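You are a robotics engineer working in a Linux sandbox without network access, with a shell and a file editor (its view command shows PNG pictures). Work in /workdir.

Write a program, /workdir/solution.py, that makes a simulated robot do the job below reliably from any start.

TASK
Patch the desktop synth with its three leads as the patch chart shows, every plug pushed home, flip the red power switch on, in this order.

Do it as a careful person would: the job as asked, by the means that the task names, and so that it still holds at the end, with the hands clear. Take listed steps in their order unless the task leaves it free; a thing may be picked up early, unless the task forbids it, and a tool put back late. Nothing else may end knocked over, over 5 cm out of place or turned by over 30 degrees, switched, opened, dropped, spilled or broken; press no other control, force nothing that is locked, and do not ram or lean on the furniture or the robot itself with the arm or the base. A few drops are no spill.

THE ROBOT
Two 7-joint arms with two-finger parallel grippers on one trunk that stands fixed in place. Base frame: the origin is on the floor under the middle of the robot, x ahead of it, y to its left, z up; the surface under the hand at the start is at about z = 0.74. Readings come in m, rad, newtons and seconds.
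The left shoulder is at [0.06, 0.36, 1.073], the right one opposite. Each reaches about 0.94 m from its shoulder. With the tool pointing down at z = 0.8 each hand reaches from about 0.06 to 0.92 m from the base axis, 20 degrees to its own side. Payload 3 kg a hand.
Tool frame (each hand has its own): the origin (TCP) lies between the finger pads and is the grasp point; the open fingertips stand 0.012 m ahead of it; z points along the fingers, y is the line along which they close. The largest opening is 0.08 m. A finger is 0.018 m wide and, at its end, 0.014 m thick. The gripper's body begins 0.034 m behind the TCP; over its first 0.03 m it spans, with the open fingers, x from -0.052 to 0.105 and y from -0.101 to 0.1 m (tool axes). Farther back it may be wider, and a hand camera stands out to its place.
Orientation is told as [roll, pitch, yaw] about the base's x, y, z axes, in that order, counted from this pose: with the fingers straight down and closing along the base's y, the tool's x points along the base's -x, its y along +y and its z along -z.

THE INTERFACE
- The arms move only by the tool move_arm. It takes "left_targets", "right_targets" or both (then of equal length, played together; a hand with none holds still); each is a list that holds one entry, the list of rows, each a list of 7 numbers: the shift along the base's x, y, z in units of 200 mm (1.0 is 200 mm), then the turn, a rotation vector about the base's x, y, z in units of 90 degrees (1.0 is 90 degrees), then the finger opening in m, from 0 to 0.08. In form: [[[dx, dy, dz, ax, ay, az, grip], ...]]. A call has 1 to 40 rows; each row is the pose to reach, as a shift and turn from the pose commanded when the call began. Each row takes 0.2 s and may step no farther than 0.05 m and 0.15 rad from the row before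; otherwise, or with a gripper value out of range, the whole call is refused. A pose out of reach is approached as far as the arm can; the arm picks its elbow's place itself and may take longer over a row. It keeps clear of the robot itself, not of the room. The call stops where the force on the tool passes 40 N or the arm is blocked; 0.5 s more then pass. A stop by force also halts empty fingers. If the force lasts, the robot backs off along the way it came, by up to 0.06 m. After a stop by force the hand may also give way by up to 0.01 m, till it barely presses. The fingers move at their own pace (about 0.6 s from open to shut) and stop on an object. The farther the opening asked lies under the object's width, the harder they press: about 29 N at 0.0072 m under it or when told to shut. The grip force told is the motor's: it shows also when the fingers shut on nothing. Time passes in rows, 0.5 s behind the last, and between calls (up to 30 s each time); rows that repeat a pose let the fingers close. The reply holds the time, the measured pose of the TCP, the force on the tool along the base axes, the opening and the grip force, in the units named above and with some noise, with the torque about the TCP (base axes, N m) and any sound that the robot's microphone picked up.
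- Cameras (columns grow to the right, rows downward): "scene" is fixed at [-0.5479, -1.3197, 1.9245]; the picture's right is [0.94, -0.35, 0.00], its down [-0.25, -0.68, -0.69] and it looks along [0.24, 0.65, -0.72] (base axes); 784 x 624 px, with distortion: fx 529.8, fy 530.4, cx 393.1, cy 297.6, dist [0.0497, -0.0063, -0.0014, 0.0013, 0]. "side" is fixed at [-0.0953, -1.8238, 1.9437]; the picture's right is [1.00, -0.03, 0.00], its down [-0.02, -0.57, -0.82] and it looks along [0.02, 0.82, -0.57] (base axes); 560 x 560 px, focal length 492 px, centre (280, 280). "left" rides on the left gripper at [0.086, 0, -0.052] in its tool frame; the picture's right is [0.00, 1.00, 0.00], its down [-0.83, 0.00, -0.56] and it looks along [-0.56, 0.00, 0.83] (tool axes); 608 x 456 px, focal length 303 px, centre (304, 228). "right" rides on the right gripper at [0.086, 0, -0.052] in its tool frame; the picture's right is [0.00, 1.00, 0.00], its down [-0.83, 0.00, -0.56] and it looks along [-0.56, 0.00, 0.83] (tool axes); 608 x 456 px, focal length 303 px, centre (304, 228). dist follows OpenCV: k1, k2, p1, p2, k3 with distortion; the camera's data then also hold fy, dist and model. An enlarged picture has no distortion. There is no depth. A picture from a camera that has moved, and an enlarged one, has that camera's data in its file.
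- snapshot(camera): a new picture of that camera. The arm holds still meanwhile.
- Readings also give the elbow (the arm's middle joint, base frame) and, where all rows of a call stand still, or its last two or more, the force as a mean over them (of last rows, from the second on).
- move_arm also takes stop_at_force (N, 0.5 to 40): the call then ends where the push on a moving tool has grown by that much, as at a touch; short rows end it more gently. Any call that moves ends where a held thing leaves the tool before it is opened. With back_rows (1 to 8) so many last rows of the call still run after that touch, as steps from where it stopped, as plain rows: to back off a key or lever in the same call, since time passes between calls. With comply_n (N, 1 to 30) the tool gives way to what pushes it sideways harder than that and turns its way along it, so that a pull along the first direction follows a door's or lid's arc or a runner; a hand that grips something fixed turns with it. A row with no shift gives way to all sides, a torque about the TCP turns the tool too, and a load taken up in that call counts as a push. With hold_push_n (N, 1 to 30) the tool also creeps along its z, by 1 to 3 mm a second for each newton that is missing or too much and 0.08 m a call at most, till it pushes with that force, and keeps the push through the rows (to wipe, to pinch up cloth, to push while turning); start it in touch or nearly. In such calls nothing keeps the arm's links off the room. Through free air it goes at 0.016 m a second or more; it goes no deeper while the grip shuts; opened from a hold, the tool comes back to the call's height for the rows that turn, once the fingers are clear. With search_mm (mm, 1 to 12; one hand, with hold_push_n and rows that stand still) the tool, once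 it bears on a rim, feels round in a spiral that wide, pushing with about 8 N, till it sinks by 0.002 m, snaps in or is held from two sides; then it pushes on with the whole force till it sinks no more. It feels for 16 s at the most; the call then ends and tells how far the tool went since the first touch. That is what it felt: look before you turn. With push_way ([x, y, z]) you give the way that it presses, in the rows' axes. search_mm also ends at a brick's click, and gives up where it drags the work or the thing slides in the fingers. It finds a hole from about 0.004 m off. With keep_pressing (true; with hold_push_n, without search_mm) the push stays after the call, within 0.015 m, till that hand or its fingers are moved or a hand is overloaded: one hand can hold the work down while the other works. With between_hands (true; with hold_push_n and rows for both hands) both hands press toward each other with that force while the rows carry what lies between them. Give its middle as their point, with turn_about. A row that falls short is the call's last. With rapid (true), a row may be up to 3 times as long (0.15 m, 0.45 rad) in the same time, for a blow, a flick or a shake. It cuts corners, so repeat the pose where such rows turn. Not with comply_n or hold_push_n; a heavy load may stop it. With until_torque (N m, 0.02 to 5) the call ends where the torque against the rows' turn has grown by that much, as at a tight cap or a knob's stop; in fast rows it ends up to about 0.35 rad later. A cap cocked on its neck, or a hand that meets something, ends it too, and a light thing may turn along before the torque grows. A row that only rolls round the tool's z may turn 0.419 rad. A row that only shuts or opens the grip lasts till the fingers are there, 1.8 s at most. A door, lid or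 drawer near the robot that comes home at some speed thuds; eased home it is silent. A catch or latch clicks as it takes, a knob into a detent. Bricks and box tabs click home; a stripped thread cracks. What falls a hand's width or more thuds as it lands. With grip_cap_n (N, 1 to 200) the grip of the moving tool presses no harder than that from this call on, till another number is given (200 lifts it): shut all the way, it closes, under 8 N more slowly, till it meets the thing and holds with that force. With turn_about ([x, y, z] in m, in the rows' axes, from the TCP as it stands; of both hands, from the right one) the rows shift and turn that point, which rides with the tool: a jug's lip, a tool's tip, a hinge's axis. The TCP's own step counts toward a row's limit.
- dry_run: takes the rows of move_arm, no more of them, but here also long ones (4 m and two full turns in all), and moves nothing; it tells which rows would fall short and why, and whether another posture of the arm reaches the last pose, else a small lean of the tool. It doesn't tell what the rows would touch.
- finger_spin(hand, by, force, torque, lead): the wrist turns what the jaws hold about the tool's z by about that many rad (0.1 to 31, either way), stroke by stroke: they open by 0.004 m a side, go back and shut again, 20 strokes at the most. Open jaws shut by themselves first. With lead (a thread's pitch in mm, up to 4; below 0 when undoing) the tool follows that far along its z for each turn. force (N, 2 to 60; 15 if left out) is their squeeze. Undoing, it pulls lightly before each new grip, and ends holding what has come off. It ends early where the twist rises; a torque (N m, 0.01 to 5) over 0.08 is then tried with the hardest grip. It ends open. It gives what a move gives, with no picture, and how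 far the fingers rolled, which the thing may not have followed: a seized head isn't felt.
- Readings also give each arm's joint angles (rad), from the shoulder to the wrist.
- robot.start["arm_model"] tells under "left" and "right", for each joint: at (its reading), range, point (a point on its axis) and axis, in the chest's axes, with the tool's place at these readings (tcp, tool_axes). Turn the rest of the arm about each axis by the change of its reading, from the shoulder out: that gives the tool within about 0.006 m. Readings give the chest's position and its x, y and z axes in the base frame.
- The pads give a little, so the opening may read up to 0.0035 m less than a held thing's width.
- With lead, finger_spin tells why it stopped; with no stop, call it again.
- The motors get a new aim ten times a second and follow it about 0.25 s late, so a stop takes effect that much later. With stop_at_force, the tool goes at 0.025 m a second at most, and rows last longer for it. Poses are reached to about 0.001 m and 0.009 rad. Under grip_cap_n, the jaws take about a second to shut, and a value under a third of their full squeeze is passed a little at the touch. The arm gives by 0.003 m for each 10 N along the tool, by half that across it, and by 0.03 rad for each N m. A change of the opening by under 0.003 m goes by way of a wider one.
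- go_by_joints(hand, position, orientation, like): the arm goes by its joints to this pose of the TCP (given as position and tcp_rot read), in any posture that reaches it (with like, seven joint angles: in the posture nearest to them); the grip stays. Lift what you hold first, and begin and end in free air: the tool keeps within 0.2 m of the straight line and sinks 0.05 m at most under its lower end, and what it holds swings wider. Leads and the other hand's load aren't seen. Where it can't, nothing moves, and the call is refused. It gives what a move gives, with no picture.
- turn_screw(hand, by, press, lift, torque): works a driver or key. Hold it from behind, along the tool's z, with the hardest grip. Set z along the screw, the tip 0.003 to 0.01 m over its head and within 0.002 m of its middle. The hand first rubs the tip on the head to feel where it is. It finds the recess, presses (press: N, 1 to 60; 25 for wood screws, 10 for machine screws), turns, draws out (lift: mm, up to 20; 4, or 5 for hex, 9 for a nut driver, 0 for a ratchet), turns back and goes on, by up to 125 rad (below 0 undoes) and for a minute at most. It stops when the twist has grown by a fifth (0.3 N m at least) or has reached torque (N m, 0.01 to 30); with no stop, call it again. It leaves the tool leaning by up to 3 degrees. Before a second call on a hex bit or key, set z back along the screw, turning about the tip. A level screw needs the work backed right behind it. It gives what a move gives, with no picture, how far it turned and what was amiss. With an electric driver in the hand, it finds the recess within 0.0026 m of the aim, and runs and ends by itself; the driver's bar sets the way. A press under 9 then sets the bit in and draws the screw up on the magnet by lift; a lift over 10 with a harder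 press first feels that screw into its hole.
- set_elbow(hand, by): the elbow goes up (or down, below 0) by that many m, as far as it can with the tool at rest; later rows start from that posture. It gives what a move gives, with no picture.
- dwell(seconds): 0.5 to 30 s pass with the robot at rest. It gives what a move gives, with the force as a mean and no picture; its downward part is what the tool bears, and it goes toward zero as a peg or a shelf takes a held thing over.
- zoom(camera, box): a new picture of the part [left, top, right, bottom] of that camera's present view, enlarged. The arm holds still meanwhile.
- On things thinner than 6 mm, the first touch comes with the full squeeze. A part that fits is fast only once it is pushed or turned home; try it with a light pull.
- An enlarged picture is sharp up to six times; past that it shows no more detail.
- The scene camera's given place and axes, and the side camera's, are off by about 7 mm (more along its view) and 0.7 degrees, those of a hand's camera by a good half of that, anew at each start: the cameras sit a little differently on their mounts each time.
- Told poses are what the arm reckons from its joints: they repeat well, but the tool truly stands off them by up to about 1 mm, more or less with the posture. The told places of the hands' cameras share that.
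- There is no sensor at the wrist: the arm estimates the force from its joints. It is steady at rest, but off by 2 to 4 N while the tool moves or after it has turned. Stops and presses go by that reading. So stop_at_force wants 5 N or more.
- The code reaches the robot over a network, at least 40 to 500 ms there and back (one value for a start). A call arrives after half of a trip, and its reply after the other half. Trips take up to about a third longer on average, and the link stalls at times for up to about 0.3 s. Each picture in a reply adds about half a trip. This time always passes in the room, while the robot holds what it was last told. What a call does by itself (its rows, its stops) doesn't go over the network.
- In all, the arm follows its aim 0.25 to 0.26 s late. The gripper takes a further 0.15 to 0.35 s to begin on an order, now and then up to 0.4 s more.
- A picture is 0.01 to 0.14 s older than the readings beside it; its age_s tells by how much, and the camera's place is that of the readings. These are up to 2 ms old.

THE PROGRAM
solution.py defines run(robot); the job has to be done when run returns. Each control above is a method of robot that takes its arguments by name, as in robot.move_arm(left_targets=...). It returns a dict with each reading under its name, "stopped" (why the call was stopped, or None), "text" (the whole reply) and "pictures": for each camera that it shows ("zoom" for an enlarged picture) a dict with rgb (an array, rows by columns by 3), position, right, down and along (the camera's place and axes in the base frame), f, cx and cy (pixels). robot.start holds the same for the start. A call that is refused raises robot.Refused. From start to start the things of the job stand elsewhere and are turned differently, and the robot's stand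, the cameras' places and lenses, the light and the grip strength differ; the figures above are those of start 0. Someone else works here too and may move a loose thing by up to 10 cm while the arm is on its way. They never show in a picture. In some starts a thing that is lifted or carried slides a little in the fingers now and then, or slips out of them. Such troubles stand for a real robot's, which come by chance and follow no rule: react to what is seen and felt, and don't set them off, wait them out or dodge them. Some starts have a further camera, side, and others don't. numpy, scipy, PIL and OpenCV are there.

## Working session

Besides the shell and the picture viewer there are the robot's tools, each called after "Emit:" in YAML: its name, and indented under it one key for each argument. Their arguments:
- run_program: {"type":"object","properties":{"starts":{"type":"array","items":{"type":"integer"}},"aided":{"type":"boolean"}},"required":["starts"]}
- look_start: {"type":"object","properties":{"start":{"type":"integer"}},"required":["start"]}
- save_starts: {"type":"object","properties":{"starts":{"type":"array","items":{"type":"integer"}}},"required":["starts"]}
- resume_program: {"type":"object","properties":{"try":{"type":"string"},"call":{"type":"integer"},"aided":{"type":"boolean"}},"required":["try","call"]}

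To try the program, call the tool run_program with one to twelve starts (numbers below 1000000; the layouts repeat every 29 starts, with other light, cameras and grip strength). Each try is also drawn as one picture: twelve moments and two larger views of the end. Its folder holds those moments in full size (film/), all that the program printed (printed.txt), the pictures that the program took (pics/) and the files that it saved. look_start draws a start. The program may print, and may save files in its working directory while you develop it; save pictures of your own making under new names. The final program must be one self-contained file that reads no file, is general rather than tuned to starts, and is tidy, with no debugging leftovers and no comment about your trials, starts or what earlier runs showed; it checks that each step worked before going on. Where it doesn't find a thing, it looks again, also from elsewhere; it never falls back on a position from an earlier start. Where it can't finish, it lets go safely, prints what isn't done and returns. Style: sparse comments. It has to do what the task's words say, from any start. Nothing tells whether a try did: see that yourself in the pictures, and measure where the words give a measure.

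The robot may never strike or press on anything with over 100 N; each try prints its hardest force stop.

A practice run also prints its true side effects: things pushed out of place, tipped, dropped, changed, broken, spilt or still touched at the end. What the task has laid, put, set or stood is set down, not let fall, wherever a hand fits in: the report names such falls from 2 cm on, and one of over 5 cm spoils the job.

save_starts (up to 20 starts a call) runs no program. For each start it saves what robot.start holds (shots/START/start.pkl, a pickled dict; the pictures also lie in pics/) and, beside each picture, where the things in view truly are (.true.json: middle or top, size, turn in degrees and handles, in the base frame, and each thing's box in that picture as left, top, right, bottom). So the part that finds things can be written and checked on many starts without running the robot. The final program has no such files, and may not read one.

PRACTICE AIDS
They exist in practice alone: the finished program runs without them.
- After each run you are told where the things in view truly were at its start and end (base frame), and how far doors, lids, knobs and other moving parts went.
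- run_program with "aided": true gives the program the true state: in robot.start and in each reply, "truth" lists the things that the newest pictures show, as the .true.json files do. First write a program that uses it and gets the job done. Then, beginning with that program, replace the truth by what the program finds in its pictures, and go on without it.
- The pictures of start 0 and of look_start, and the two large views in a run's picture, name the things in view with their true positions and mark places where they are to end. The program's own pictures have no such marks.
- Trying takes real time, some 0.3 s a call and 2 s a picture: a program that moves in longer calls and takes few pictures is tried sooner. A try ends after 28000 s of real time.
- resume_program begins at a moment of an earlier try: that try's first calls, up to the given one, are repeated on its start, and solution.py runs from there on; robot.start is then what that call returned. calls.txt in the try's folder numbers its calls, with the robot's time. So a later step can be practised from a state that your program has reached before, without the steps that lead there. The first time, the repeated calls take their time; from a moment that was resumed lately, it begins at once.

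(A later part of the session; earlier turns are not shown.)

```bash
cd /workdir && cat dev/act.py | head -520
```

```text
GRIP_BACK = 0.011
TRAVEL_HEIGHT, HANG_HEIGHT = 0.22, 0.38
OVERVIEWS = ((0.56, 0.22), (0.47, 0.16), (0.62, 0.3))
GENTLY = {"step": 0.005, "angle": 0.06, "stop_at_force": 13}
CREEP = {"step": 0.0015, "stop_at_force": 8}


class Setback(Exception):
    """A step didn't work."""


class Tangle(Exception):
    """A hand can't leave without dragging a lead along."""


class Grasp:
    """A way to take a plug or a stretch of cable off the bench."""

    def __init__(self, hand, rod, skew, lean, slack, by_pin=False):
        self.hand, self.rod, self.skew, self.lean = hand, rod, skew, lean
        self.is_plug = isinstance(rod, Plug)
        self.along, self.thickness = 0.0, CABLE
        if self.is_plug:
            self.along, self.thickness = ((BARREL + PIN) / 2, 2 * PIN_RADIUS) if by_pin else (-GRIP_BACK, 2 * BARREL_RADIUS)
        self.opening = self.thickness / abs(np.cos(skew)) + 0.021 * abs(np.tan(skew)) + slack
        self.pose = self.pose_at(rod.at(self.along), heading(rod.axis) + skew, rod.rise)
        self.risk = 0.0
        self.cost = (abs(np.sin(skew)) * 3 + (0.015 - slack) * 40 + 0.1 * (hand == "left")
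                     + 2 * max(0, twist(hand, self.pose) - 0.7) + 10 * max(0, abs(stretch(hand, self.pose) - 0.74) - 0.21))

    def pose_at(self, spot, yaw, rise=0.0):
        fingertips = 0.012 * np.cos(self.lean) + 0.0095 * abs(np.sin(self.lean)) + (0.0007 if self.is_plug else 0.0002)
        return hand_pose([*spot[:2], BENCH + fingertips + max(0, rise - 0.005)], yaw, self.lean)

    def mouth(self):
        """Points on the bench between the open fingertips."""
        points = self.pose.to_base([[0, y, 0.012] for y in np.arange(-self.opening / 2, self.opening / 2, 0.001)])
        points[:, 2] = BENCH + BARREL_RADIUS + self.rod.rise
        return points


class Lead:
    """What a view shows of a lead: its loose plugs and its cable."""

    def __init__(self, view, colour, seated, relief):
        self.view, self.colour = view, colour
        self.plugs = [plug for plug in find_plugs(view, colour, seated) if relief.is_open(plug.centre)][:2 - len(seated)]
        self.cable = [rod for rod in find_cable(view, colour) if relief.is_open(rod.centre)
                      and all(np.linalg.norm(rod.centre - plug.centre) > 0.035 for plug in self.plugs)]

    def side_of(self, plug):
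        """1 if the lead curls round to this plug's left, else -1."""
        rest = [other.at(-0.1) for other in self.plugs if other is not plug] or [rod.centre for rod in self.cable + [plug]]
        return 1 if (np.mean(rest, axis=0) - plug.centre) @ np.cross(UP, plug.axis) > 0 else -1

    def plug_of(self, rod):
        """The plug that a part of the lead runs to."""
        return min(self.plugs, key=lambda plug: np.linalg.norm(plug.at(np.arange(0, -0.12, -0.004)) - rod.centre, axis=1).min())

    def parting(self, plug):
        """The way across this plug that leads off the other one, and whether the two lie too close for the fingers."""
        across = np.cross(plug.axis, UP)
        for other in self.plugs:
            if other is not plug:
                offset = plug.centre - other.centre
                return across * np.sign(offset @ across), np.linalg.norm(offset) < 0.036
        return across * self.side_of(plug), False

    def is_covered(self, plug):
        """Whether lifting this plug might scoop up a cable."""
        return any(is_crossed(self.view, self.colour, Plug(plug.at(ahead) + rise * UP, plug.axis))
                   for ahead, rise in ((0, 0), (0.008, 0), (0.008, 0.012)))

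    def underfoot(self, grasp):
        """The share of the fingertips that would come down on some lead."""
        tips = grasp.pose.to_base([[x, way * (grasp.opening / 2 + y), 0.012] for x in np.linspace(-0.009, 0.009, 7)
                                   for y in np.linspace(0, 0.014, 6) for way in (1, -1)])
        tips[:, 2] = BENCH + 0.003 + grasp.rod.rise
        return sum((self.view.sample(self.view.mask(colour), tips) > 0.5).mean() for colour in COLOURS)

    def is_shared(self, grasp):
        """Whether another lead would come between the jaws too."""
        return any(self.view.sample(self.view.mask(colour), grasp.mouth()).sum() > 2 for colour in set(COLOURS) - {self.colour})

    def takes_both(self, grasp):
        """Whether one more of this lead's plugs would come between the jaws."""
        return any(np.linalg.norm(plug.at(np.arange(-0.015, 0.045, 0.002))[:, None] - grasp.mouth(), axis=2).min() < 0.004
                   for plug in self.plugs if plug is not grasp.rod)


class Job:
    def __init__(self, robot):
        self.arms = Arms(robot)
        self.synth = self.chart = self.relief = self.views = None
        self.plugged = {}
        self.gaps = {}
        self.snapped = set()
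        self.pushes = dict.fromkeys(JACKS, 0)
        self.pinches = {}
        self.tilts = dict.fromkeys(COLOURS, 0)
        self.held = None
        self.misses = []
        self.viewpoint = 0
        self.powered = False

    def work(self):
        self.attempt(self.study_chart)
        for hand in SIDE:
            self.attempt(self.calibrate, hand)
        for _ in range(24):
            jack, colour = self.open_patches()[0]
            if jack in self.plugged:
                self.attempt(self.press_home, jack, tries=5)
            else:
                self.attempt(self.patch, jack, colour, tries=8)
            if not self.open_patches():
                self.attempt(self.check_plugs)
            if not self.open_patches():
                self.attempt(self.switch_on)
                return

    def attempt(self, step, *arguments, tries=4):
        self.misses = []
        for self.viewpoint in range(tries):
            try:
                return step(*arguments)
            except Setback:
                self.put_down()
                if self.viewpoint == tries - 1:
                    raise

    def patches(self):
        """Jacks and their colours. The lower row goes first, as the gripper needs the room above it."""
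        order = ["LFO OUT", "AMP OUT", "OSC OUT", "FILTER OUT", "FILTER CUTOFF", "AMP IN", "FILTER IN", "LFO RATE", "OSC PITCH"]
        return [(jack, colour) for jack in order for colour in COLOURS if jack in self.chart[colour]]

    def open_patches(self):
        return [(jack, colour) for jack, colour in self.patches() if not self.is_home(jack)]

    def undone(self):
        if self.chart is None:
            return ["all three leads", "the power switch"]
        plugs = [f"the {colour} plug in {jack}" for jack, colour in self.open_patches()]
        return plugs + ["the power switch"] * (not self.powered)

    # Getting about

    def facing(self, place, yaw=0.0, lean=LEAN, roll=0.0):
        return hand_pose(self.synth.to_base(place), heading(self.synth.R[:, 0]) + yaw, lean, roll)

    def above(self, pose, height=TRAVEL_HEIGHT):
        return pose.shifted(UP * max(0, BENCH + height - pose.p[2]))

    def fly(self, hand, pose, grip, then=(), settle=0):
        """Take one hand to a pose in free air, ready for the waypoints to follow, and the other out of its way."""
        arms, idle = self.arms, OTHER[hand]
        path = [self.above(arms.aim[hand]), pose]
        aside = [self.above(arms.aim[idle]), hand_pose([0.42, 0.55 * SIDE[idle], BENCH + 0.36])]
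        arms.prepare(hand, [*path, *then])
        arms.grip[hand] = grip
        if not arms.move_together({hand: path, idle: aside}, settle=settle):
            raise Setback("the way is blocked")

    def lower(self, hand, pose, settle=0):
        if not self.arms.move(hand, pose, settle=settle, **GENTLY):
            raise Setback("the hand met something")

    def lookout(self, hand, viewpoint):
        x, y = OVERVIEWS[viewpoint % len(OVERVIEWS)]
        if len(self.plugged) >= len(COLOURS):
            x = np.clip(x + self.synth.p[0] - 0.77, 0.36, 0.62)
        return hand_pose([x, y * SIDE[hand], BENCH + 0.38], lean=-0.175)

    def clear_hands(self, viewpoint=0):
        arms = self.arms
        low = {hand: [self.above(pose)] for hand, pose in arms.aim.items() if pose.p[2] < BENCH + TRAVEL_HEIGHT - 0.01}
        if low:
            arms.move_together(low, step=0.025)
        arms.grip = dict.fromkeys(SIDE, 0.08)
        lookouts = {hand: self.lookout(hand, viewpoint) for hand in SIDE}
        for hand in SIDE:
            arms.prepare(hand, [lookouts[hand]], gain=1.5)
        arrived = arms.move_together({hand: [lookouts[hand]] for hand in SIDE}, settle=2)
        for hand in sorted(SIDE, key=lambda hand: arms.aim[hand].p[1] * SIDE[hand]):
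            if not arrived or np.abs(arms.joints(hand)[[2, 4]]).max() > 1.0:
                arms.go_by_joints(hand, lookouts[hand], arms.chain[hand].rest)
                arms.move(hand, lookouts[hand], settle=2)

    # Looking

    def survey(self):
        for viewpoint in range(self.viewpoint, self.viewpoint + len(OVERVIEWS)):
            self.clear_hands(viewpoint)
            self.views = [self.arms.look(hand) for hand in SIDE]
            if self.locate_synth(self.views):
                self.relief = Relief(self.views, self.synth, self.plugged)
                return
        raise Setback("the synth isn't in sight")

    def locate_synth(self, views):
        """Find the synth; tells whether its jacks confirm the place, in these views or in enlarged ones."""
        guesses = list(guess_synth(views))
        if sum(sees_plug(view, self.synth, *plug) for view in views for plug in self.plugged.items()) > 5:
            guesses.insert(0, self.synth)
        if not guesses:
            return False
        panel = guesses[0].to_base(list(JACKS.values()))
        synth = confirm_guess(views, guesses, self.plugged) or confirm_guess(
            [self.arms.look_closely(view.hand, panel, 0.18) for view in views], guesses, self.plugged)
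        self.synth = synth or self.synth
        return synth is not None

    def follow_synth(self, view, reach):
        """Update the synth's pose if the view confirms it."""
        synth, count = track_synth(view, self.synth, reach, self.plugged)
        if count:
            self.synth = track_synth(view, synth, 0.003, self.plugged)[0]
        return count > 0

    def study_chart(self):
        self.survey()
        hand = list(SIDE)[self.viewpoint % 2]
        place = [-0.05 - 0.03 * self.viewpoint, 0, 0.36]
        self.fly(hand, within_reach(hand, self.facing(place, lean=np.radians(25))), 0.08, settle=2)
        self.chart = read_chart(self.arms.look(hand), self.synth)
        if self.chart is None:
            raise Setback("the chart can't be read")

    def calibrate(self, hand):
        if self.viewpoint:
            self.survey()
        side, back = SIDE[hand], 0.01 * self.viewpoint
        views = []
        for place, yaw, lean in (([-0.05, 0, 0.17], 0, 0), ([-0.07, 0.09 * side, 0.17], -0.6 * side, 0.4)):
            self.fly(hand, within_reach(hand, self.facing(np.subtract(place, [back, 0, 0]), yaw, lean)), 0.08, settle=3)
            views.append(self.arms.look(hand))
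        if not any(sees_switch(views[-1], self.synth.shifted(rise * UP), 0.02) for rise in (0, 0.007, -0.007)):
            raise Setback("the synth has moved")
        low = self.facing([-0.07 - back, 0, 0.09])
        self.arms.move(hand, self.above(low, 0.17))
        self.lower(hand, low, settle=3)
        views.append(self.arms.look(hand))
        fit = calibrate(views, self.synth)
        if fit is None:
            raise Setback("the jacks don't show clearly")
        self.synth, self.arms.mount[hand] = fit

    def anchor(self, colour):
        return next((jack for jack, plug in self.plugged.items() if plug == colour), None)

    def spots_of(self, colour):
        grid = bench_grid(0.002, 0.004)
        spots = np.concatenate([grid[view.sample(view.mask(colour), grid) > 0.5] for view in self.views])
        return spots[self.relief.is_open(spots)]

    def inspect(self, colour):
        spots = self.spots_of(colour)[::3]
        if len(spots) < 10:
            raise Setback(f"the {colour} lead isn't in sight")
        near = np.linalg.norm(spots[:, None] - spots, axis=2) < 0.2
        middle = spots[near[near.sum(1).argmax()]].mean(0)
        spots = spots[np.linalg.norm(spots - middle, axis=1) < (0.42 if self.anchor(colour) else 0.3)]
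        seated = [seated_plug(self.synth, jack) for jack, plug in self.plugged.items() if plug == colour]
        leads = []
        for hand in sorted(SIDE, key=lambda hand: -SIDE[hand] * middle[1]):
            leads.append(Lead(self.arms.look_closely(hand, spots, 0.2), colour, seated, self.relief))
            if len(leads[-1].plugs) + len(seated) == 2:
                break
        lead = max(leads, key=lambda lead: len(lead.plugs))
        if seated and self.viewpoint:
            # An end that has slipped may hang on the other leads' loops.
            other = next(view for view in self.views if view.hand != lead.view.hand)
            for rod in lead.plugs + lead.cable:
                perch(lead.view, other, colour, rod)
        return lead

    def check_plugs(self):
        """Measure from above which plugs are home; a doubtful one is looked at by both hands."""
        gaps, present = dict.fromkeys(self.plugged, np.inf), set()
        for hand in sorted(SIDE, key=lambda hand: -SIDE[hand] * self.synth.to_base([0, -0.08, 0])[1]):
            self.survey()
            place = [-0.07, 0.03 if hand == "left" else -0.05, 0.2]
            self.fly(hand, within_reach(hand, self.facing(place, lean=-0.1)), 0.08, settle=3)
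            view = self.arms.look_closely(hand, self.synth.to_base([-0.02, 0, 0.055]), 0.18)
            self.follow_synth(view, 0.006)
            for jack, colour in self.plugged.items():
                gaps[jack] = min(gaps[jack], standing_out(view, self.synth, jack, colour))
                if gaps[jack] < PIN:
                    self.gaps[jack] = gaps[jack]
                if gaps[jack] < PIN or sees_plug(view, self.synth, jack, colour):
                    present.add(jack)
            if max(gaps.values(), default=0) < PIN and all(map(self.is_home, self.plugged)):
                break
        self.plugged = {jack: colour for jack, colour in self.plugged.items() if jack in present}

    def is_home(self, jack):
        """A plug counts as home once it has snapped in, or shows no gap after several firm pushes."""
        if jack not in self.plugged:
            return False
        return self.gaps[jack] < 0.0025 if jack in self.snapped else self.gaps[jack] < 0.001 and self.pushes[jack] > 2

    # Picking up

    def patch(self, jack, colour):
        for moves in range(6):
            self.survey()
            stray = self.stray_lead(colour) if moves + self.viewpoint < 2 else None
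            if stray:
                self.fetch(stray, stray.plugs, jack)
                continue
            lead = self.inspect(colour)
            if not lead.plugs and self.viewpoint == 0:
                raise Setback(f"no {colour} plug is in sight")
            self.pinches[colour] = self.pinch(lead) or self.pinches.get(colour)
            if self.pinches[colour]:
                self.free(lead, self.pinches[colour])
                del self.pinches[colour]
                continue
            plugs = self.wanted_plugs(lead, jack) if max(moves - 1, self.viewpoint) < 2 else lead.plugs
            grasp = self.best_grasp(self.plug_grasps(plugs, jack), lead)
            if grasp is None or (grasp.risk > 0.9 and moves == 0 and self.viewpoint % 3 < 2):
                self.fetch(lead, plugs, jack)
                continue
            self.bring(grasp, jack, lead)
            self.insert(grasp, jack, colour)
            return
        raise Setback(f"the {colour} plug can't be got at")

    def stray_lead(self, colour):
        """Another lead whose free end would be trapped once this one's loop is closed."""
        for jack, other in reversed(self.plugged.items()):
            if self.anchor(colour) and other != colour and list(self.plugged.values()).count(other) == 1:
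                lead = self.inspect(other)
                ends = [end for plug in lead.plugs for end in (plug.centre, plug.tip)]
                if any((self.synth.to_local(end) - JACKS[jack])[1] * self.roomy_side(jack) < 0 for end in ends):
                    return lead
        return None

    def pinch(self, lead):
        """The side on which the synth stands on a loose lead, which then shows in two pieces or lacks a plug; else None."""
        grid = bench_grid(0.002, 0.002)
        away = off_synth(self.synth, grid)
        cable = (lead.view.sample(lead.view.mask(lead.colour), grid) > 0.3) & (away > -0.004)
        for plug in lead.plugs:
            cable[self.relief.cells(plug.at(np.arange(0, -0.034, -0.001)))] = True
        _, labels, stats, _ = cv2.connectedComponentsWithStats(cv2.dilate(cable.astype(np.uint8), disc(1)))
        touching = cable & (away < 0.005) & (stats[labels, cv2.CC_STAT_AREA] > 60)
        swallowed = self.tilts[lead.colour] > 0 and len(lead.plugs) < 2
        if self.anchor(lead.colour) or len(np.unique(labels[touching])) + swallowed < 2:
            return None
        return "left" if self.synth.to_local(grid[touching].mean(0))[1] > 0 else "right"

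    def free(self, lead, hand):
        """Draw a lead out from under the synth while the other hand tilts the synth onto its rear feet."""
        arms, helper, side = self.arms, OTHER[hand], SIDE[hand]
        inward, outward = self.synth.R[:, 0], side * self.synth.R[:, 1]
        grasp, ready = self.hold_for_freeing(lead, hand, inward, outward)
        goal = ready.shifted(-inward * min(0.13, ready.p[0] - 0.4))
        self.pick(grasp, lead, [ready, goal])
        self.check_haul(arms.ease(hand, *self.way_to(ready, grasp.pose), ready))
        touch = self.facing([-0.015, -0.02 * side, SYNTH_HEIGHT - 0.006], lean=0.6, roll=0.45 * side)
        before = touch.shifted(-0.015 * inward)
        aloft = within_reach(helper, self.above(before.shifted(-0.05 * outward)))
        arms.prepare(helper, [aloft, before, touch])
        arms.move(helper, aloft, grip=0.0)
        self.lower(helper, before, settle=2)
        self.tilts[lead.colour] += 1
        if arms.move(helper, touch, touch.shifted(0.018 * inward + 0.016 * UP), step=0.002, stop_at_force=22):
            arms.ease(hand, goal)
        arms.move(helper, touch, before, step=0.002)
        arms.move(helper, aloft, step=0.02)
        self.put_down(grasp.pose_at(arms.aim[hand].p, yaw_of(grasp.pose)))

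    def hold_for_freeing(self, lead, hand, inward, outward):
        """How to take a trapped lead, and where to hold it slack and out of the other hand's way."""
        corner = self.synth.p + SYNTH_HALF_WIDTH * outward
        outermost = sorted(lead.plugs, key=lambda plug: plug.centre @ outward)[-1:]
        grasps = self.any_grasps([rod for rod in self.handles(lead) if np.linalg.norm(rod.centre - corner) < 0.19], outermost)
        grasp = self.best_grasp([grasp for grasp in grasps if grasp.hand == hand and grasp.along <= 0], lead)
        if grasp is None or self.tilts[lead.colour] > 3:
            raise Setback(f"the {lead.colour} lead is stuck under the synth")
        length = np.linalg.norm(grasp.pose.p - corner)
        places = [hand_pose(corner + share * length * (np.sin(angle) * outward - np.cos(angle) * inward) + 0.025 * UP,
                            yaw_of(grasp.pose), 0.1) for share in (0.8, 0.95) for angle in (0.55, 0.8, 0.3, 1.1, 0)]
        return grasp, next((place for place in places if self.is_free(self.relief, hand, place)), self.above(grasp.pose, 0.025))

    def roomy_side(self, jack):
        """The side of a jack where a lead's free end is least in the way."""
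        offsets = [JACKS[other][1] - JACKS[jack][1] for other, _ in self.patches() if other in OUTPUTS and other != jack]
        return -np.sign(min(offsets, key=abs))

    def wanted_plugs(self, lead, jack):
        return [plug for plug in lead.plugs if lead.side_of(plug) == self.roomy_side(jack)] or lead.plugs

    def holders(self, jack):
        return [hand for hand in SIDE if reaches(hand, self.facing(JACKS[jack] + [-0.015, 0, 0], lean=0.45))]

    def plug_grasps(self, plugs, jack, skews=(0, 10, -10, 20, -20, 30, -30), slacks=(0.015, 0.007)):
        leans = [LEAN] if jack in OUTPUTS else [LEAN, np.radians(18)]
        for hand, plug, skew, lean, slack in itertools.product(self.holders(jack), plugs, skews, leans, slacks):
            grasp = Grasp(hand, plug, np.radians(skew), lean, slack)
            grasp.cost += LEAN - lean
            yield grasp

    def handles(self, lead):
        """The parts that a lead can be dragged by; of a seated lead, only its free end."""
        if not self.anchor(lead.colour):
            return lead.plugs + lead.cable
        if not lead.plugs:
            root = self.synth.to_base(JACKS[self.anchor(lead.colour)])
            return [rod for rod in lead.cable if rod.rise > 0.025 and abs((rod.centre - root) @ self.synth.R[:, 1]) > 0.07]
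        return lead.plugs + [rod for rod in lead.cable for plug in lead.plugs
                             if np.linalg.norm(rod.centre - plug.at(-0.055)) < 0.02]

    @staticmethod
    def any_grasps(rods, plugs):
        for rod in rods:
            remoteness = min((np.linalg.norm(rod.centre - plug.centre) for plug in plugs), default=0)
            holds = [(skew, False) for skew in (0, 25, -25, 50, -50)]
            if isinstance(rod, Plug):
                holds = [(skew, False) for skew in (0, 15, -15, 30, -30)] + [(0, True)]
            for hand, (skew, by_pin), flip, lean in itertools.product(SIDE, holds, (0, 180), (0.1, LEAN)):
                grasp = Grasp(hand, rod, np.radians(skew + flip), lean, 0.011 if by_pin else 0.015, by_pin)
                grasp.cost += 5 * remoteness + 0.5 * lean + 0.3 * (not grasp.is_plug)
                yield grasp

    def best_grasp(self, grasps, lead):
        best, best_cost, reliefs = None, np.inf, {}
        for grasp in sorted(grasps, key=lambda grasp: grasp.cost):
            if grasp.cost > best_cost:
                break
            if not reaches(grasp.hand, grasp.pose) or lead.takes_both(grasp):
                continue
            others = tuple(plug for plug in lead.plugs if plug is not grasp.rod)
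            if others not in reliefs:
                reliefs[others] = self.relief.with_plugs(others)
            solid, cables = reliefs[others].clearance(grasp.pose, grasp.opening)
            repeats = sum(hand == grasp.hand and np.dot(gap(pose, grasp.pose), [1, 0.1]) < 0.015 for hand, pose in self.misses)
            hemmed_in = grasp.along < 0 and lead.parting(grasp.rod)[1]
            grasp.risk = 50 * max(0, -cables) + 4 * lead.underfoot(grasp) + lead.is_shared(grasp) + repeats + hemmed_in
            grasp.cost += grasp.risk
            if solid > -0.001 and grasp.cost < best_cost and self.has_room(grasp):
                best, best_cost = grasp, grasp.cost
        return best

    def has_room(self, grasp):
        """Whether the wrist stays clear of things, and a plug too as the jaws turn it square."""
        reach = BARREL + PIN - grasp.along
        squared = grasp.pose.p + reach * np.sign(np.cos(grasp.skew)) * direction(yaw_of(grasp.pose))
        if grasp.is_plug and abs(np.sin(grasp.skew)) > 0.1 and self.relief.height(squared) > 0:
            return False
        return self.relief.headroom(self.arms.housing(grasp.hand, grasp.pose)) > 0

    def straddle(self, grasp, lead, then):
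        """Set the open fingers down on either side of a plug or cable."""
        arms, hand = self.arms, grasp.hand
        self.misses.append((hand, grasp.pose))
        hover, near = eased(hand, self.above(grasp.pose, 0.19)), grasp.pose.shifted(UP * 0.075)
        self.fly(hand, hover, grasp.opening, [near, grasp.pose, *then])
        self.lower(hand, near, settle=2)
        pose = self.aim_again(grasp, lead, arms.look_closely(hand, grasp.rod.centre, 0.09))
        if not (arms.move(hand, pose.shifted(UP * 0.04), **GENTLY) and self.touch_down(hand, pose)):
            self.let_go(hand)
            raise Setback("the hand met something")

    def pick(self, grasp, lead, then):
        arms, hand = self.arms, grasp.hand
        self.straddle(grasp, lead, then)
        for force in (5, 200):
            arms.set_grip(hand, 0.0, grip_cap_n=force)
        if grasp.is_plug and arms.width(hand) > grasp.thickness + 0.0005:
            arms.set_grip(hand, arms.width(hand) + 0.006)
            arms.set_grip(hand, 0.0)
        self.held = grasp, lead.colour
        self.check_hold()

    def aim_again(self, grasp, lead, view):
        """The grasp's pose corrected by a last look from close by."""
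        rod = grasp.rod
        found = (find_plugs if grasp.is_plug else find_cable)(view, lead.colour)
        found = [new for new in found if np.linalg.norm(new.centre - rod.centre) < 0.018 and abs(new.axis @ rod.axis) > 0.8]
        if rod.rise or not found:
            if not rod.rise and view.sample(view.mask(lead.colour), rod.at(np.linspace(-0.012, 0.012, 9))).mean() > 0.4:
                return grasp.pose
            shift = shift_into_sight(lead.view, view, lead.colour, rod, grasp.thickness)
            if shift is None or not self.anchor(lead.colour):
                raise Setback(f"the {lead.colour} lead has moved")
            return grasp.pose_at(grasp.pose.p + shift, yaw_of(grasp.pose), rod.rise + shift[2])
        new = min(found, key=lambda new: np.linalg.norm(new.centre - rod.centre))
        if not grasp.is_plug:
            across = np.cross(UP, new.axis)
            return grasp.pose.shifted(across * ((new.centre - rod.centre) @ across))
        # The two lines of sight meet above the bench if the plug lies on a cable.
        far, near = lead.view.sight(rod.centre), view.sight(new.centre)
        rise = np.clip((new.centre - rod.centre) @ (far - near) / ((far - near) @ (far - near) + 0.05), 0, 0.02)
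        spot = new.centre + near * rise + grasp.along * rod.axis
        return grasp.pose_at(spot, yaw_of(grasp.pose), rise)

    def check_hold(self):
        grasp, colour = self.held
        if self.arms.width(grasp.hand) < grasp.thickness - 0.004:
            self.let_go(grasp.hand)
            raise Setback(f"the {colour} lead isn't in the fingers")

    def check_haul(self, arrived):
        self.check_hold()
        if not arrived:
            raise Setback("the lead is caught")

    def let_go(self, hand):
        """Open and rise a little; the fingers then part wide, as a springy cable can wedge between them."""
        self.held = None
        self.arms.set_grip(hand, max(0.028, self.arms.grip[hand]))
        self.arms.move(hand, self.arms.aim[hand].shifted(UP * 0.014), step=0.005)
        self.arms.set_grip(hand, max(0.04, self.arms.grip[hand]))
        self.withdraw(hand)

    def withdraw(self, hand):
```

```bash
cd /workdir && sed -n 520,900p dev/act.py
```

```text
    def withdraw(self, hand):
        """Lift the empty hand; a cable that is hooked over a finger is slackened and shaken off."""
        arms, low = self.arms, self.arms.aim[hand]
        slack = self.synth.R[:, 0] * np.clip(-0.1 - self.synth.to_local(low.p)[0], 0, 0.06)
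        for aside in (0.025, -0.025, 0.05, -0.05):
            if arms.ease(hand, eased(hand, self.above(arms.aim[hand]))) or not arms.snagged:
                return
            loose = self.above(low, 0.05).shifted(slack)
            arms.ease(hand, loose, loose.shifted(aside * low.R[:, 1]))
        raise Tangle(f"a cable is hooked on the {hand} hand")

    def fetch(self, lead, plugs, jack):
        """Drag a lead to where one of these plugs can be taken properly."""
        options = []
        for focus in [[plug] for plug in lead.plugs] or [[]]:
            grasp = self.best_grasp(self.any_grasps(self.handles(lead), focus), lead)
            if grasp:
                found = plugs and not self.anchor(lead.colour) and self.open_place(grasp, lead, plugs, jack)
                cost, goal = found or (1, self.resting_place(grasp, lead.colour, grasp.pose))
                options.append((cost + 0.1 * grasp.cost, grasp, goal))
        if not options:
            self.comb(lead)
            return
        _, grasp, goal = min(options, key=lambda option: option[0])
        self.pick(grasp, lead, self.way_to(goal, grasp.pose) + [goal])
        self.put_down(goal)

    def comb(self, lead):
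        """Draw a seated lead out from the panel, letting its cable slide between the fingers."""
        rods = [rod for rod in lead.cable if self.synth.to_local(rod.centre)[0] < -0.06]
        grasp = self.best_grasp(self.any_grasps(rods, []), lead)
        if grasp is None:
            raise Setback(f"the {lead.colour} lead can't be got at")
        root = self.synth.to_base(JACKS.get(self.anchor(lead.colour), UP) * [0, 1, 0])
        outward = unit(np.mean([rod.centre for rod in lead.plugs or rods], axis=0) - 0.25 * self.synth.R[:, 0] - root)
        goal = grasp.pose_at(root + 0.27 * outward, yaw_of(grasp.pose)).shifted(0.0015 * UP)
        self.straddle(grasp, lead, [goal])
        self.arms.set_grip(grasp.hand, CABLE + 0.003)
        self.arms.move(grasp.hand, self.arms.aim[grasp.hand].shifted(0.0015 * UP), goal, step=0.004, stop_at_force=8)
        self.let_go(grasp.hand)

    def open_place(self, grasp, lead, plugs, jack):
        """The nearest pose of this grasp that leaves the lead with room around it, after its cost; or None."""
        relief, crowd = self.relief.widened(0.025), self.crowd(lead.colour)
        nearest, pivot = lead.plug_of(grasp.rod), grasp.pose.p
        plug = nearest if nearest in plugs else plugs[0]
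        points = np.array([rod.centre for rod in lead.plugs + lead.cable] + [plug.tip]) - pivot
        lag = 0.4 * np.linalg.norm(plug.centre - grasp.rod.centre)
        shifts = np.array([[x, y, 0] for x in np.arange(-0.4, 0.2, 0.02) for y in np.arange(-0.5, 0.5, 0.02)])
        apart, close = lead.parting(nearest)
        if close:
            shifts = shifts[shifts @ apart > 0.035 + 0.7 * np.linalg.norm(nearest.centre - grasp.rod.centre)]
        options = []
        for angle in np.radians([0, 20, -20, 40, -40] if grasp.is_plug else [0]):
            moved = pivot + shifts[:, None] + points @ turn(UP * angle).T
            free = ((relief.height(moved) == 0).all(1) & (moved[..., 0].min(1) > 0.33) & (pivot[0] + shifts[:, 0] > 0.4 + lag)
                    & (self.synth.to_local(moved)[..., 0].max(1) < -0.02) & (np.linalg.norm(shifts, axis=1) > 0.03))
            crossing = np.clip((0.05 * turn(UP * angle) @ nearest.axis - shifts) @ apart + 0.02, 0, 0.06)
            crowding = sum(share * crowd[relief.cells(moved - (1 - share) * shifts[:, None])].mean(1) for share in (1, 0.7, 0.4))
            costs = np.linalg.norm(shifts, axis=1) + 0.06 * abs(angle) + 2 * crossing + 0.6 * crowding
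            options += [(cost, angle, shift) for cost, shift in zip(costs[free], shifts[free])]
        for cost, angle, shift in sorted(options, key=lambda option: option[0]):
            goal = grasp.pose_at(pivot + shift + lag * unit(shift), yaw_of(grasp.pose) + angle)
            moved = Plug(pivot + shift + turn(UP * angle) @ (plug.centre - pivot), turn(UP * angle) @ plug.axis)
            if plug is not nearest:
                # The far plug follows a sideways pull only by half.
                moved = Plug(plug.centre + shift - apart * np.clip(shift @ apart / 2, 0, 0.08), plug.axis)
            if self.is_free(self.relief, grasp.hand, goal) and any(
                    self.is_free(relief, later.hand, later.pose) and 0.53 < stretch(later.hand, later.pose) < 0.96
                    and twist(later.hand, later.pose) < 0.85 for later in self.plug_grasps([moved], jack, [0], [0.015])):
                return cost, goal
        return None

    @staticmethod
    def is_free(relief, hand, pose):
        return reaches(hand, pose) and min(relief.clearance(pose, 0.025)) > -0.001

    def crowd(self, colour):
        """A map of where the other leads lie."""
        marks = np.zeros(self.relief.heights.shape, np.uint8)
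        for other in set(COLOURS) - {colour}:
            marks[self.relief.cells(self.spots_of(other))] = 1
        return cv2.dilate(marks, disc(8))

    def resting_place(self, grasp, colour, start):
        """A pose of this grasp on a clear part of the bench, with the plug turned toward the panel if possible."""
        anchor, crowd = self.anchor(colour), self.crowd(colour)
        here = self.synth.to_local(start.p)[1]
        middle, side = (JACKS[anchor][1], self.roomy_side(anchor)) if anchor else (np.clip(here, -0.15, 0.15), 0)
        options = []
        for back, aside, share in itertools.product((0.12, 0.15, 0.18), (-0.12, -0.09, -0.06, 0.06, 0.09, 0.12),
                                                    (1, 0.5, 0) if grasp.is_plug else (0,)):
            wanted = heading(self.synth.R[:, 0]) + 4 * aside * abs(side)
            yaw = yaw_of(start) + share * (wanted - heading(direction(yaw_of(start) - grasp.skew)))
            pose = grasp.pose_at(self.synth.to_base([-back - 0.04 * (1 - share), middle + aside, 0]), yaw)
            crowding = crowd[self.relief.cells(Rod(pose.p, direction(yaw - grasp.skew)).at(np.linspace(-0.03, 0.06, 10)))].mean()
            cost = abs(middle + aside - here) + back + 0.3 * crowding - 1.2 * aside * side + (aside * side < 0) - 0.2 * share
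            options.append((cost + 2 * (not self.is_free(self.relief, grasp.hand, pose)) + 9 * (abs(yaw) > 2.8), pose))
        return min(options, key=lambda option: option[0])[1]

    def way_to(self, goal, start):
        """Just above the leads: first back from the synth, then across."""
        start, inward = self.above(start, 0.11 if set(self.plugged) & set(INPUTS) else 0.055), self.synth.R[:, 0]
        return [start, start.shifted(inward * min(0, (goal.p - start.p) @ inward)), self.above(goal, start.p[2] - BENCH)]

    def put_down(self, goal=None):
        if self.held is None:
            return
        arms, (grasp, colour) = self.arms, self.held
        hand, start = grasp.hand, arms.aim[grasp.hand]
        if goal is None:
            goal = self.resting_place(grasp, colour, start)
            self.misses.append((hand, goal))
        arms.ease(hand, *self.way_to(goal, start))
        goal = arms.aim[hand].shifted(UP * (goal.p[2] + 0.002 - arms.aim[hand].p[2]))
        beside = goal.shifted(np.copysign(0.05, goal.to_local(start.p)[1]) * goal.R[:, 1])
        if not self.touch_down(hand, goal) and not self.anchor(colour) and self.is_free(self.relief, hand, beside):
            # The plug has come down on the lead's other one.
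            arms.ease(hand, self.above(goal, 0.035), self.above(beside, 0.035))
            self.touch_down(hand, beside)
        self.let_go(hand)

    def touch_down(self, hand, pose):
        """Creep the last bit down to the bench; tells whether the hand got there."""
        if self.arms.move(hand, pose.shifted(0.016 * UP), **GENTLY):
            self.arms.move(hand, pose, **CREEP)
        return self.arms.pose(hand).p[2] < pose.p[2] + 0.005

    # Plugging in

    def bring(self, grasp, jack, lead):
        arms, hand = self.arms, grasp.hand
        way_out = self.way_out(grasp, lead)
        outward, approach = self.route(grasp, grasp.pose.shifted(sum(way_out)), jack, lead)
        self.pick(grasp, lead, outward + approach + [self.facing(JACKS[jack] + [-0.025, 0, 0.008], lean=grasp.lean)])
        for shift in way_out:
            arms.ease(hand, arms.aim[hand].shifted(shift))
            self.check_hold()
        for waypoint in outward:
            self.check_haul(arms.ease(hand, waypoint))
        self.check_haul(arms.move(hand, *approach, step=0.01, angle=0.1, settle=2))

    def way_out(self, grasp, lead):
        """A plug that lies under a cable is first drawn back along the bench."""
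        for distance in (0.05, 0.035, 0.02) if lead.is_covered(grasp.rod) else ():
            shifts = [0.004 * UP, -distance * direction(yaw_of(grasp.pose))]
            if self.is_free(self.relief, grasp.hand, grasp.pose.shifted(sum(shifts))):
                return shifts
        return []

    def route(self, grasp, start, jack, lead):
        """The way from the bench to the air before a jack: the part on which the lead may catch, and the rest."""
        hand, goal = grasp.hand, JACKS[jack][1]
        x, y, _ = self.synth.to_local(start.p)
        inward = self.synth.R[:, 0]
        arrival = self.facing([-0.1, goal, 0.15])
        if self.anchor(lead.colour):
            back = start.shifted(inward * np.clip(-0.09 - x, -0.04, 0))
            return [back.shifted(UP * 0.02), eased(hand, self.above(back, 0.14)), arrival], [arrival]
        lifted = self.above(start, 0.055)
        back = eased(hand, lifted.shifted(inward * min(-0.01, -0.13 - x) + 0.018 * UP))
        landing = self.landing(jack, lead.side_of(grasp.rod))
        crossing = any(min(y, landing) < JACKS[other][1] < max(y, landing) for other in self.plugged)
        # Over other leads the free end has to hang clear.
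        height = HANG_HEIGHT if crossing else 0.16
        over = [within_reach(hand, self.facing([-0.14, across, height], lean=CARRY_LEAN)) for across in (y, landing)]
        return [lifted, back, *over], [within_reach(hand, self.facing([-0.11, landing, min(height, 0.25)])), arrival]

    def landing(self, jack, side):
        """From where along the panel to come to a jack, so that the free end stays behind to its side."""
        for offset in (0.06, 0.04, 0.02) if self.plugged else (0.09,):
            place = JACKS[jack][1] + side * offset
            free_end = self.synth.to_base([[x, place + side * 0.09, 0] for x in np.arange(-0.18, -0.03, 0.02)])
            if side == self.roomy_side(jack) and not self.relief.height(free_end).any():
                return place
        return JACKS[jack][1]

    def measure(self, jack, watch, lift):
        """The held plug as the other hand sees it from the side, or None."""
        arms, (grasp, colour) = self.arms, self.held
        hand, watcher = grasp.hand, OTHER[grasp.hand]
        hold = self.facing(JACKS[jack] + [-0.08, 0, 0.009 + lift], lean=grasp.lean)
        self.check_haul(arms.move_together({hand: [hold], watcher: [watch]}, settle=3, **GENTLY))
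        self.follow_synth(arms.look(hand), 0.006)
        pose = arms.pose(hand)
        axis = pose.R @ [-np.cos(grasp.lean), 0, np.sin(grasp.lean)]
        guess = Plug(pose.p + GRIP_BACK * axis - 0.007 * UP, axis)
        theirs = track_synth(arms.look(watcher), self.synth, 0.006, self.plugged)[0]
        view = arms.look_closely(watcher, guess.at(0.01), 0.06)
        plug, score = fit_held_plug(view, colour, guess)
        if self.viewpoint < 4 and (is_crossed(view, colour, plug) or is_doubled(view, colour, plug)):
            raise Setback(f"something lies on the {colour} plug")
        disagreement = self.synth.to_base(JACKS[jack]) - theirs.to_base(JACKS[jack])
        trusted = score > 0.9 and np.linalg.norm(disagreement) < 0.004
        return Plug(plug.centre + UP * disagreement[2], plug.axis) if trusted else None

    def watch_pose(self, hand, jack):
        """Where the other hand watches a jack from, and how far above the jack it then looks."""
        side = -SIDE[hand]
        for lift in np.arange(0.02, 0.16, 0.01):
            pose = self.facing(JACKS[jack] + [-0.09, 0.19 * side, 0.075 + lift], -side * np.pi / 2)
            if min(self.relief.clearance(pose, 0.08)) > 0.012:
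                break
        return within_reach(OTHER[hand], pose), lift

    def confirm_synth(self, hand):
        """Make sure, with a plug in hand, that the synth still stands where it did."""
        arms, watcher, before = self.arms, OTHER[hand], self.synth
        view = arms.look(hand)
        landmarks = [sees_plug(view, self.synth, *plug) for plug in self.plugged.items()]
        if (any(landmarks) or sees_switch(view, self.synth, 0.012)) and self.follow_synth(view, 0.012):
            return
        side = SIDE[watcher]
        arms.move(watcher, within_reach(watcher, self.facing([-0.1, 0.34 * side, 0.36], -side, 0.4)), grip=0.08, settle=2)
        view = arms.look(watcher)
        if sees_switch(view, self.synth, 0.006):
            return
        if not self.locate_synth([view]):
            raise Setback("the synth isn't in sight")
        self.relief = Relief(self.views, self.synth, self.plugged)
        if np.dot(gap(before, self.synth), [1, 0.15]) > 0.012:
            raise Setback("the synth has moved")

    def insert(self, grasp, jack, colour):
        arms, hand, watcher = self.arms, grasp.hand, OTHER[grasp.hand]
        self.confirm_synth(hand)
        watch, lift = self.watch_pose(hand, jack)
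        arms.prepare(watcher, [self.above(watch), watch], gain=0.3)
        arms.move(watcher, self.above(watch), grip=0.08)
        for aside in (0, 0.002, -0.002):
            plug = self.measure(jack, watch, lift)
            if plug is None:
                continue
            mouth = self.mouth_pose(arms.pose(hand), plug, jack).shifted(aside * self.synth.R[:, 1])
            if self.enter(hand, jack, mouth):
                self.plugged[jack] = colour
                self.push(hand, jack, mouth.shifted(PIN * self.synth.R[:, 0]))
                return
        raise Setback(f"the {colour} plug doesn't go into {jack}")

    def mouth_pose(self, pose, plug, jack):
        """The hand's pose that sets the pin's tip squarely at the jack's mouth."""
        inward = self.synth.R[:, 0]
        relief = Relief(self.views, self.synth, set(self.plugged) - {jack})
        for depth, roll in itertools.product((PIN - 0.008, PIN / 2), np.radians([0, 12, -12, 22, -22])):
            axes = turn(inward * roll) @ turn(np.cross(plug.axis, inward)) @ pose.R
            mouth = Pose(self.synth.to_base(JACKS[jack]) - axes @ pose.to_local(plug.tip), axes)
            if relief.clearance(mouth.shifted(depth * inward), 2 * BARREL_RADIUS)[0] > 0:
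                return mouth
        raise Setback(f"no room for the hand at {jack}")

    def enter(self, hand, jack, mouth):
        arms, inward = self.arms, self.synth.R[:, 0]
        before = self.synth.to_base(JACKS[jack])
        self.check_haul(arms.move(hand, mouth.shifted(-0.008 * inward), settle=3, **GENTLY))
        arms.move(hand, mouth.shifted(-0.006 * inward), mouth.shifted(0.013 * inward), **CREEP)
        self.check_hold()
        self.follow_synth(arms.look(OTHER[hand]), 0.015)
        if (arms.pose(hand).p - mouth.p + before - self.synth.to_base(JACKS[jack])) @ inward > 0.007:
            return True
        self.check_haul(arms.move(hand, mouth.shifted(-0.012 * inward), step=0.005))
        return False

    def push(self, hand, jack, home):
        """Push a little farther each time, as the arm gives, till the plug snaps in; then leave it."""
        arms, inward = self.arms, self.synth.R[:, 0]
        arms.heard, self.gaps[jack] = "", PIN / 4
        self.pushes[jack] += 1
        self.snapped.discard(jack)
        for _ in range(2):
            if arms.move(hand, home.shifted(-0.004 * inward), step=0.002, stop_at_force=10):
                break
            # A fresh grip lets a binding plug line itself up.
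            arms.set_grip(hand, 0.018)
            arms.set_grip(hand, 0.0)
        for beyond in (0.0045, 0.007, 0.0095):
            arms.move(hand, home.shifted(beyond * inward), step=0.002, stop_at_force=16, settle=1)
            if "snap" in arms.heard:
                self.snapped.add(jack)
                self.gaps[jack] = 0
                break
        self.leave(hand)

    def leave(self, hand):
        arms = self.arms
        arms.move(hand, arms.pose(hand))
        self.held = None
        arms.set_grip(hand, 0.021)
        arms.ease(hand, arms.aim[hand].shifted(0.04 * UP - 0.014 * self.synth.R[:, 0]))
        self.withdraw(hand)

    def press_home(self, jack):
        """Push in a plug that stands out of its jack; pull it out if it only hangs there or if pushing keeps failing."""
        self.check_plugs()
        if jack not in self.plugged or self.is_home(jack):
            return
        plug, inward = seated_plug(self.synth, jack, self.gaps[jack]), self.synth.R[:, 0]
        mouth = self.mouth_pose(hand_pose(plug.at(-GRIP_BACK) + 0.007 * UP, heading(inward), LEAN), plug, jack)
        hold = mouth.shifted((PIN - self.gaps[jack]) * inward)
        hand = min(SIDE, key=lambda hand: stretch(hand, hold))
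        if self.take_hold(hand, hold) == 0 and self.pushes[jack] < 3:
            self.push(hand, jack, mouth.shifted(PIN * inward))
            return
        self.held = Grasp(hand, plug, 0, LEAN, 0.007), self.plugged[jack]
        self.arms.move(hand, mouth.shifted(-0.03 * inward), step=0.002, stop_at_force=20)
        self.pushes[jack] = 0
        if self.arms.reply["stopped"]:
            self.leave(hand)
        else:
            self.arms.ease(hand, mouth.shifted(-0.09 * inward))
            self.put_down()
        self.check_plugs()

    def take_hold(self, hand, pose):
        """Grip a plug that sticks in a jack; tells how far it droops."""
        self.clear_hands()
        self.fly(hand, self.above(pose.shifted(-0.02 * self.synth.R[:, 0]), 0.17), 0.021, [pose])
        self.lower(hand, pose.shifted(0.025 * UP), settle=2)
        for droop in (0, 0.01, 0.02):
            self.lower(hand, pose.shifted(-droop * UP))
            self.arms.set_grip(hand, 0.0)
            if self.arms.width(hand) > 0.009:
                return droop
            self.arms.set_grip(hand, 0.021)
        self.leave(hand)
        raise Setback("the plug isn't in the fingers")

    # Switching on

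    def switch_on(self):
        """Press the far end of the rocker with shut fingers; the lamp behind it shows whether that worked."""
        arms = self.arms
        self.survey()
        hand = min(SIDE, key=lambda hand: stretch(hand, self.over_switch(0)))
        self.fly(hand, self.over_switch(0.1), 0.08, [self.over_switch(0)], settle=3)
        if self.check_lamp(hand):
            return
        arms.set_grip(hand, 0.0)
        self.lower(hand, self.over_switch(0.04), settle=3)
        arms.heard = ""
        for height in np.arange(0.019, 0.008, -0.0015):
            if not arms.move(hand, self.over_switch(height), **CREEP) or "click" in arms.heard:
                break
        arms.move(hand, self.over_switch(0.05), step=0.01)
        arms.move(hand, self.over_switch(0.1), grip=0.08, settle=3)
        if not self.check_lamp(hand):
            raise Setback("the lamp stays dark")

    def over_switch(self, height):
        return self.facing(SWITCH + [0.012, 0, height], lean=0.4)

    def check_lamp(self, hand):
        view = self.arms.look_closely(hand, self.synth.to_base((SWITCH + LAMP) / 2), 0.06)
        if not sees_switch(view, self.synth, 0.006):
            raise Setback("the synth has moved")
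        self.powered = lamp_is_lit(view, self.synth)
        return self.powered


def run(robot):
    job = Job(robot)
    try:
        try:
            job.work()
        except (Setback, robot.Refused) as problem:
            print("Stopped:", problem)
            job.put_down()
        job.clear_hands()
    except Tangle as problem:
        print("Stopped:", problem)
    if job.undone():
        print("Not done:", ", ".join(job.undone()))
```

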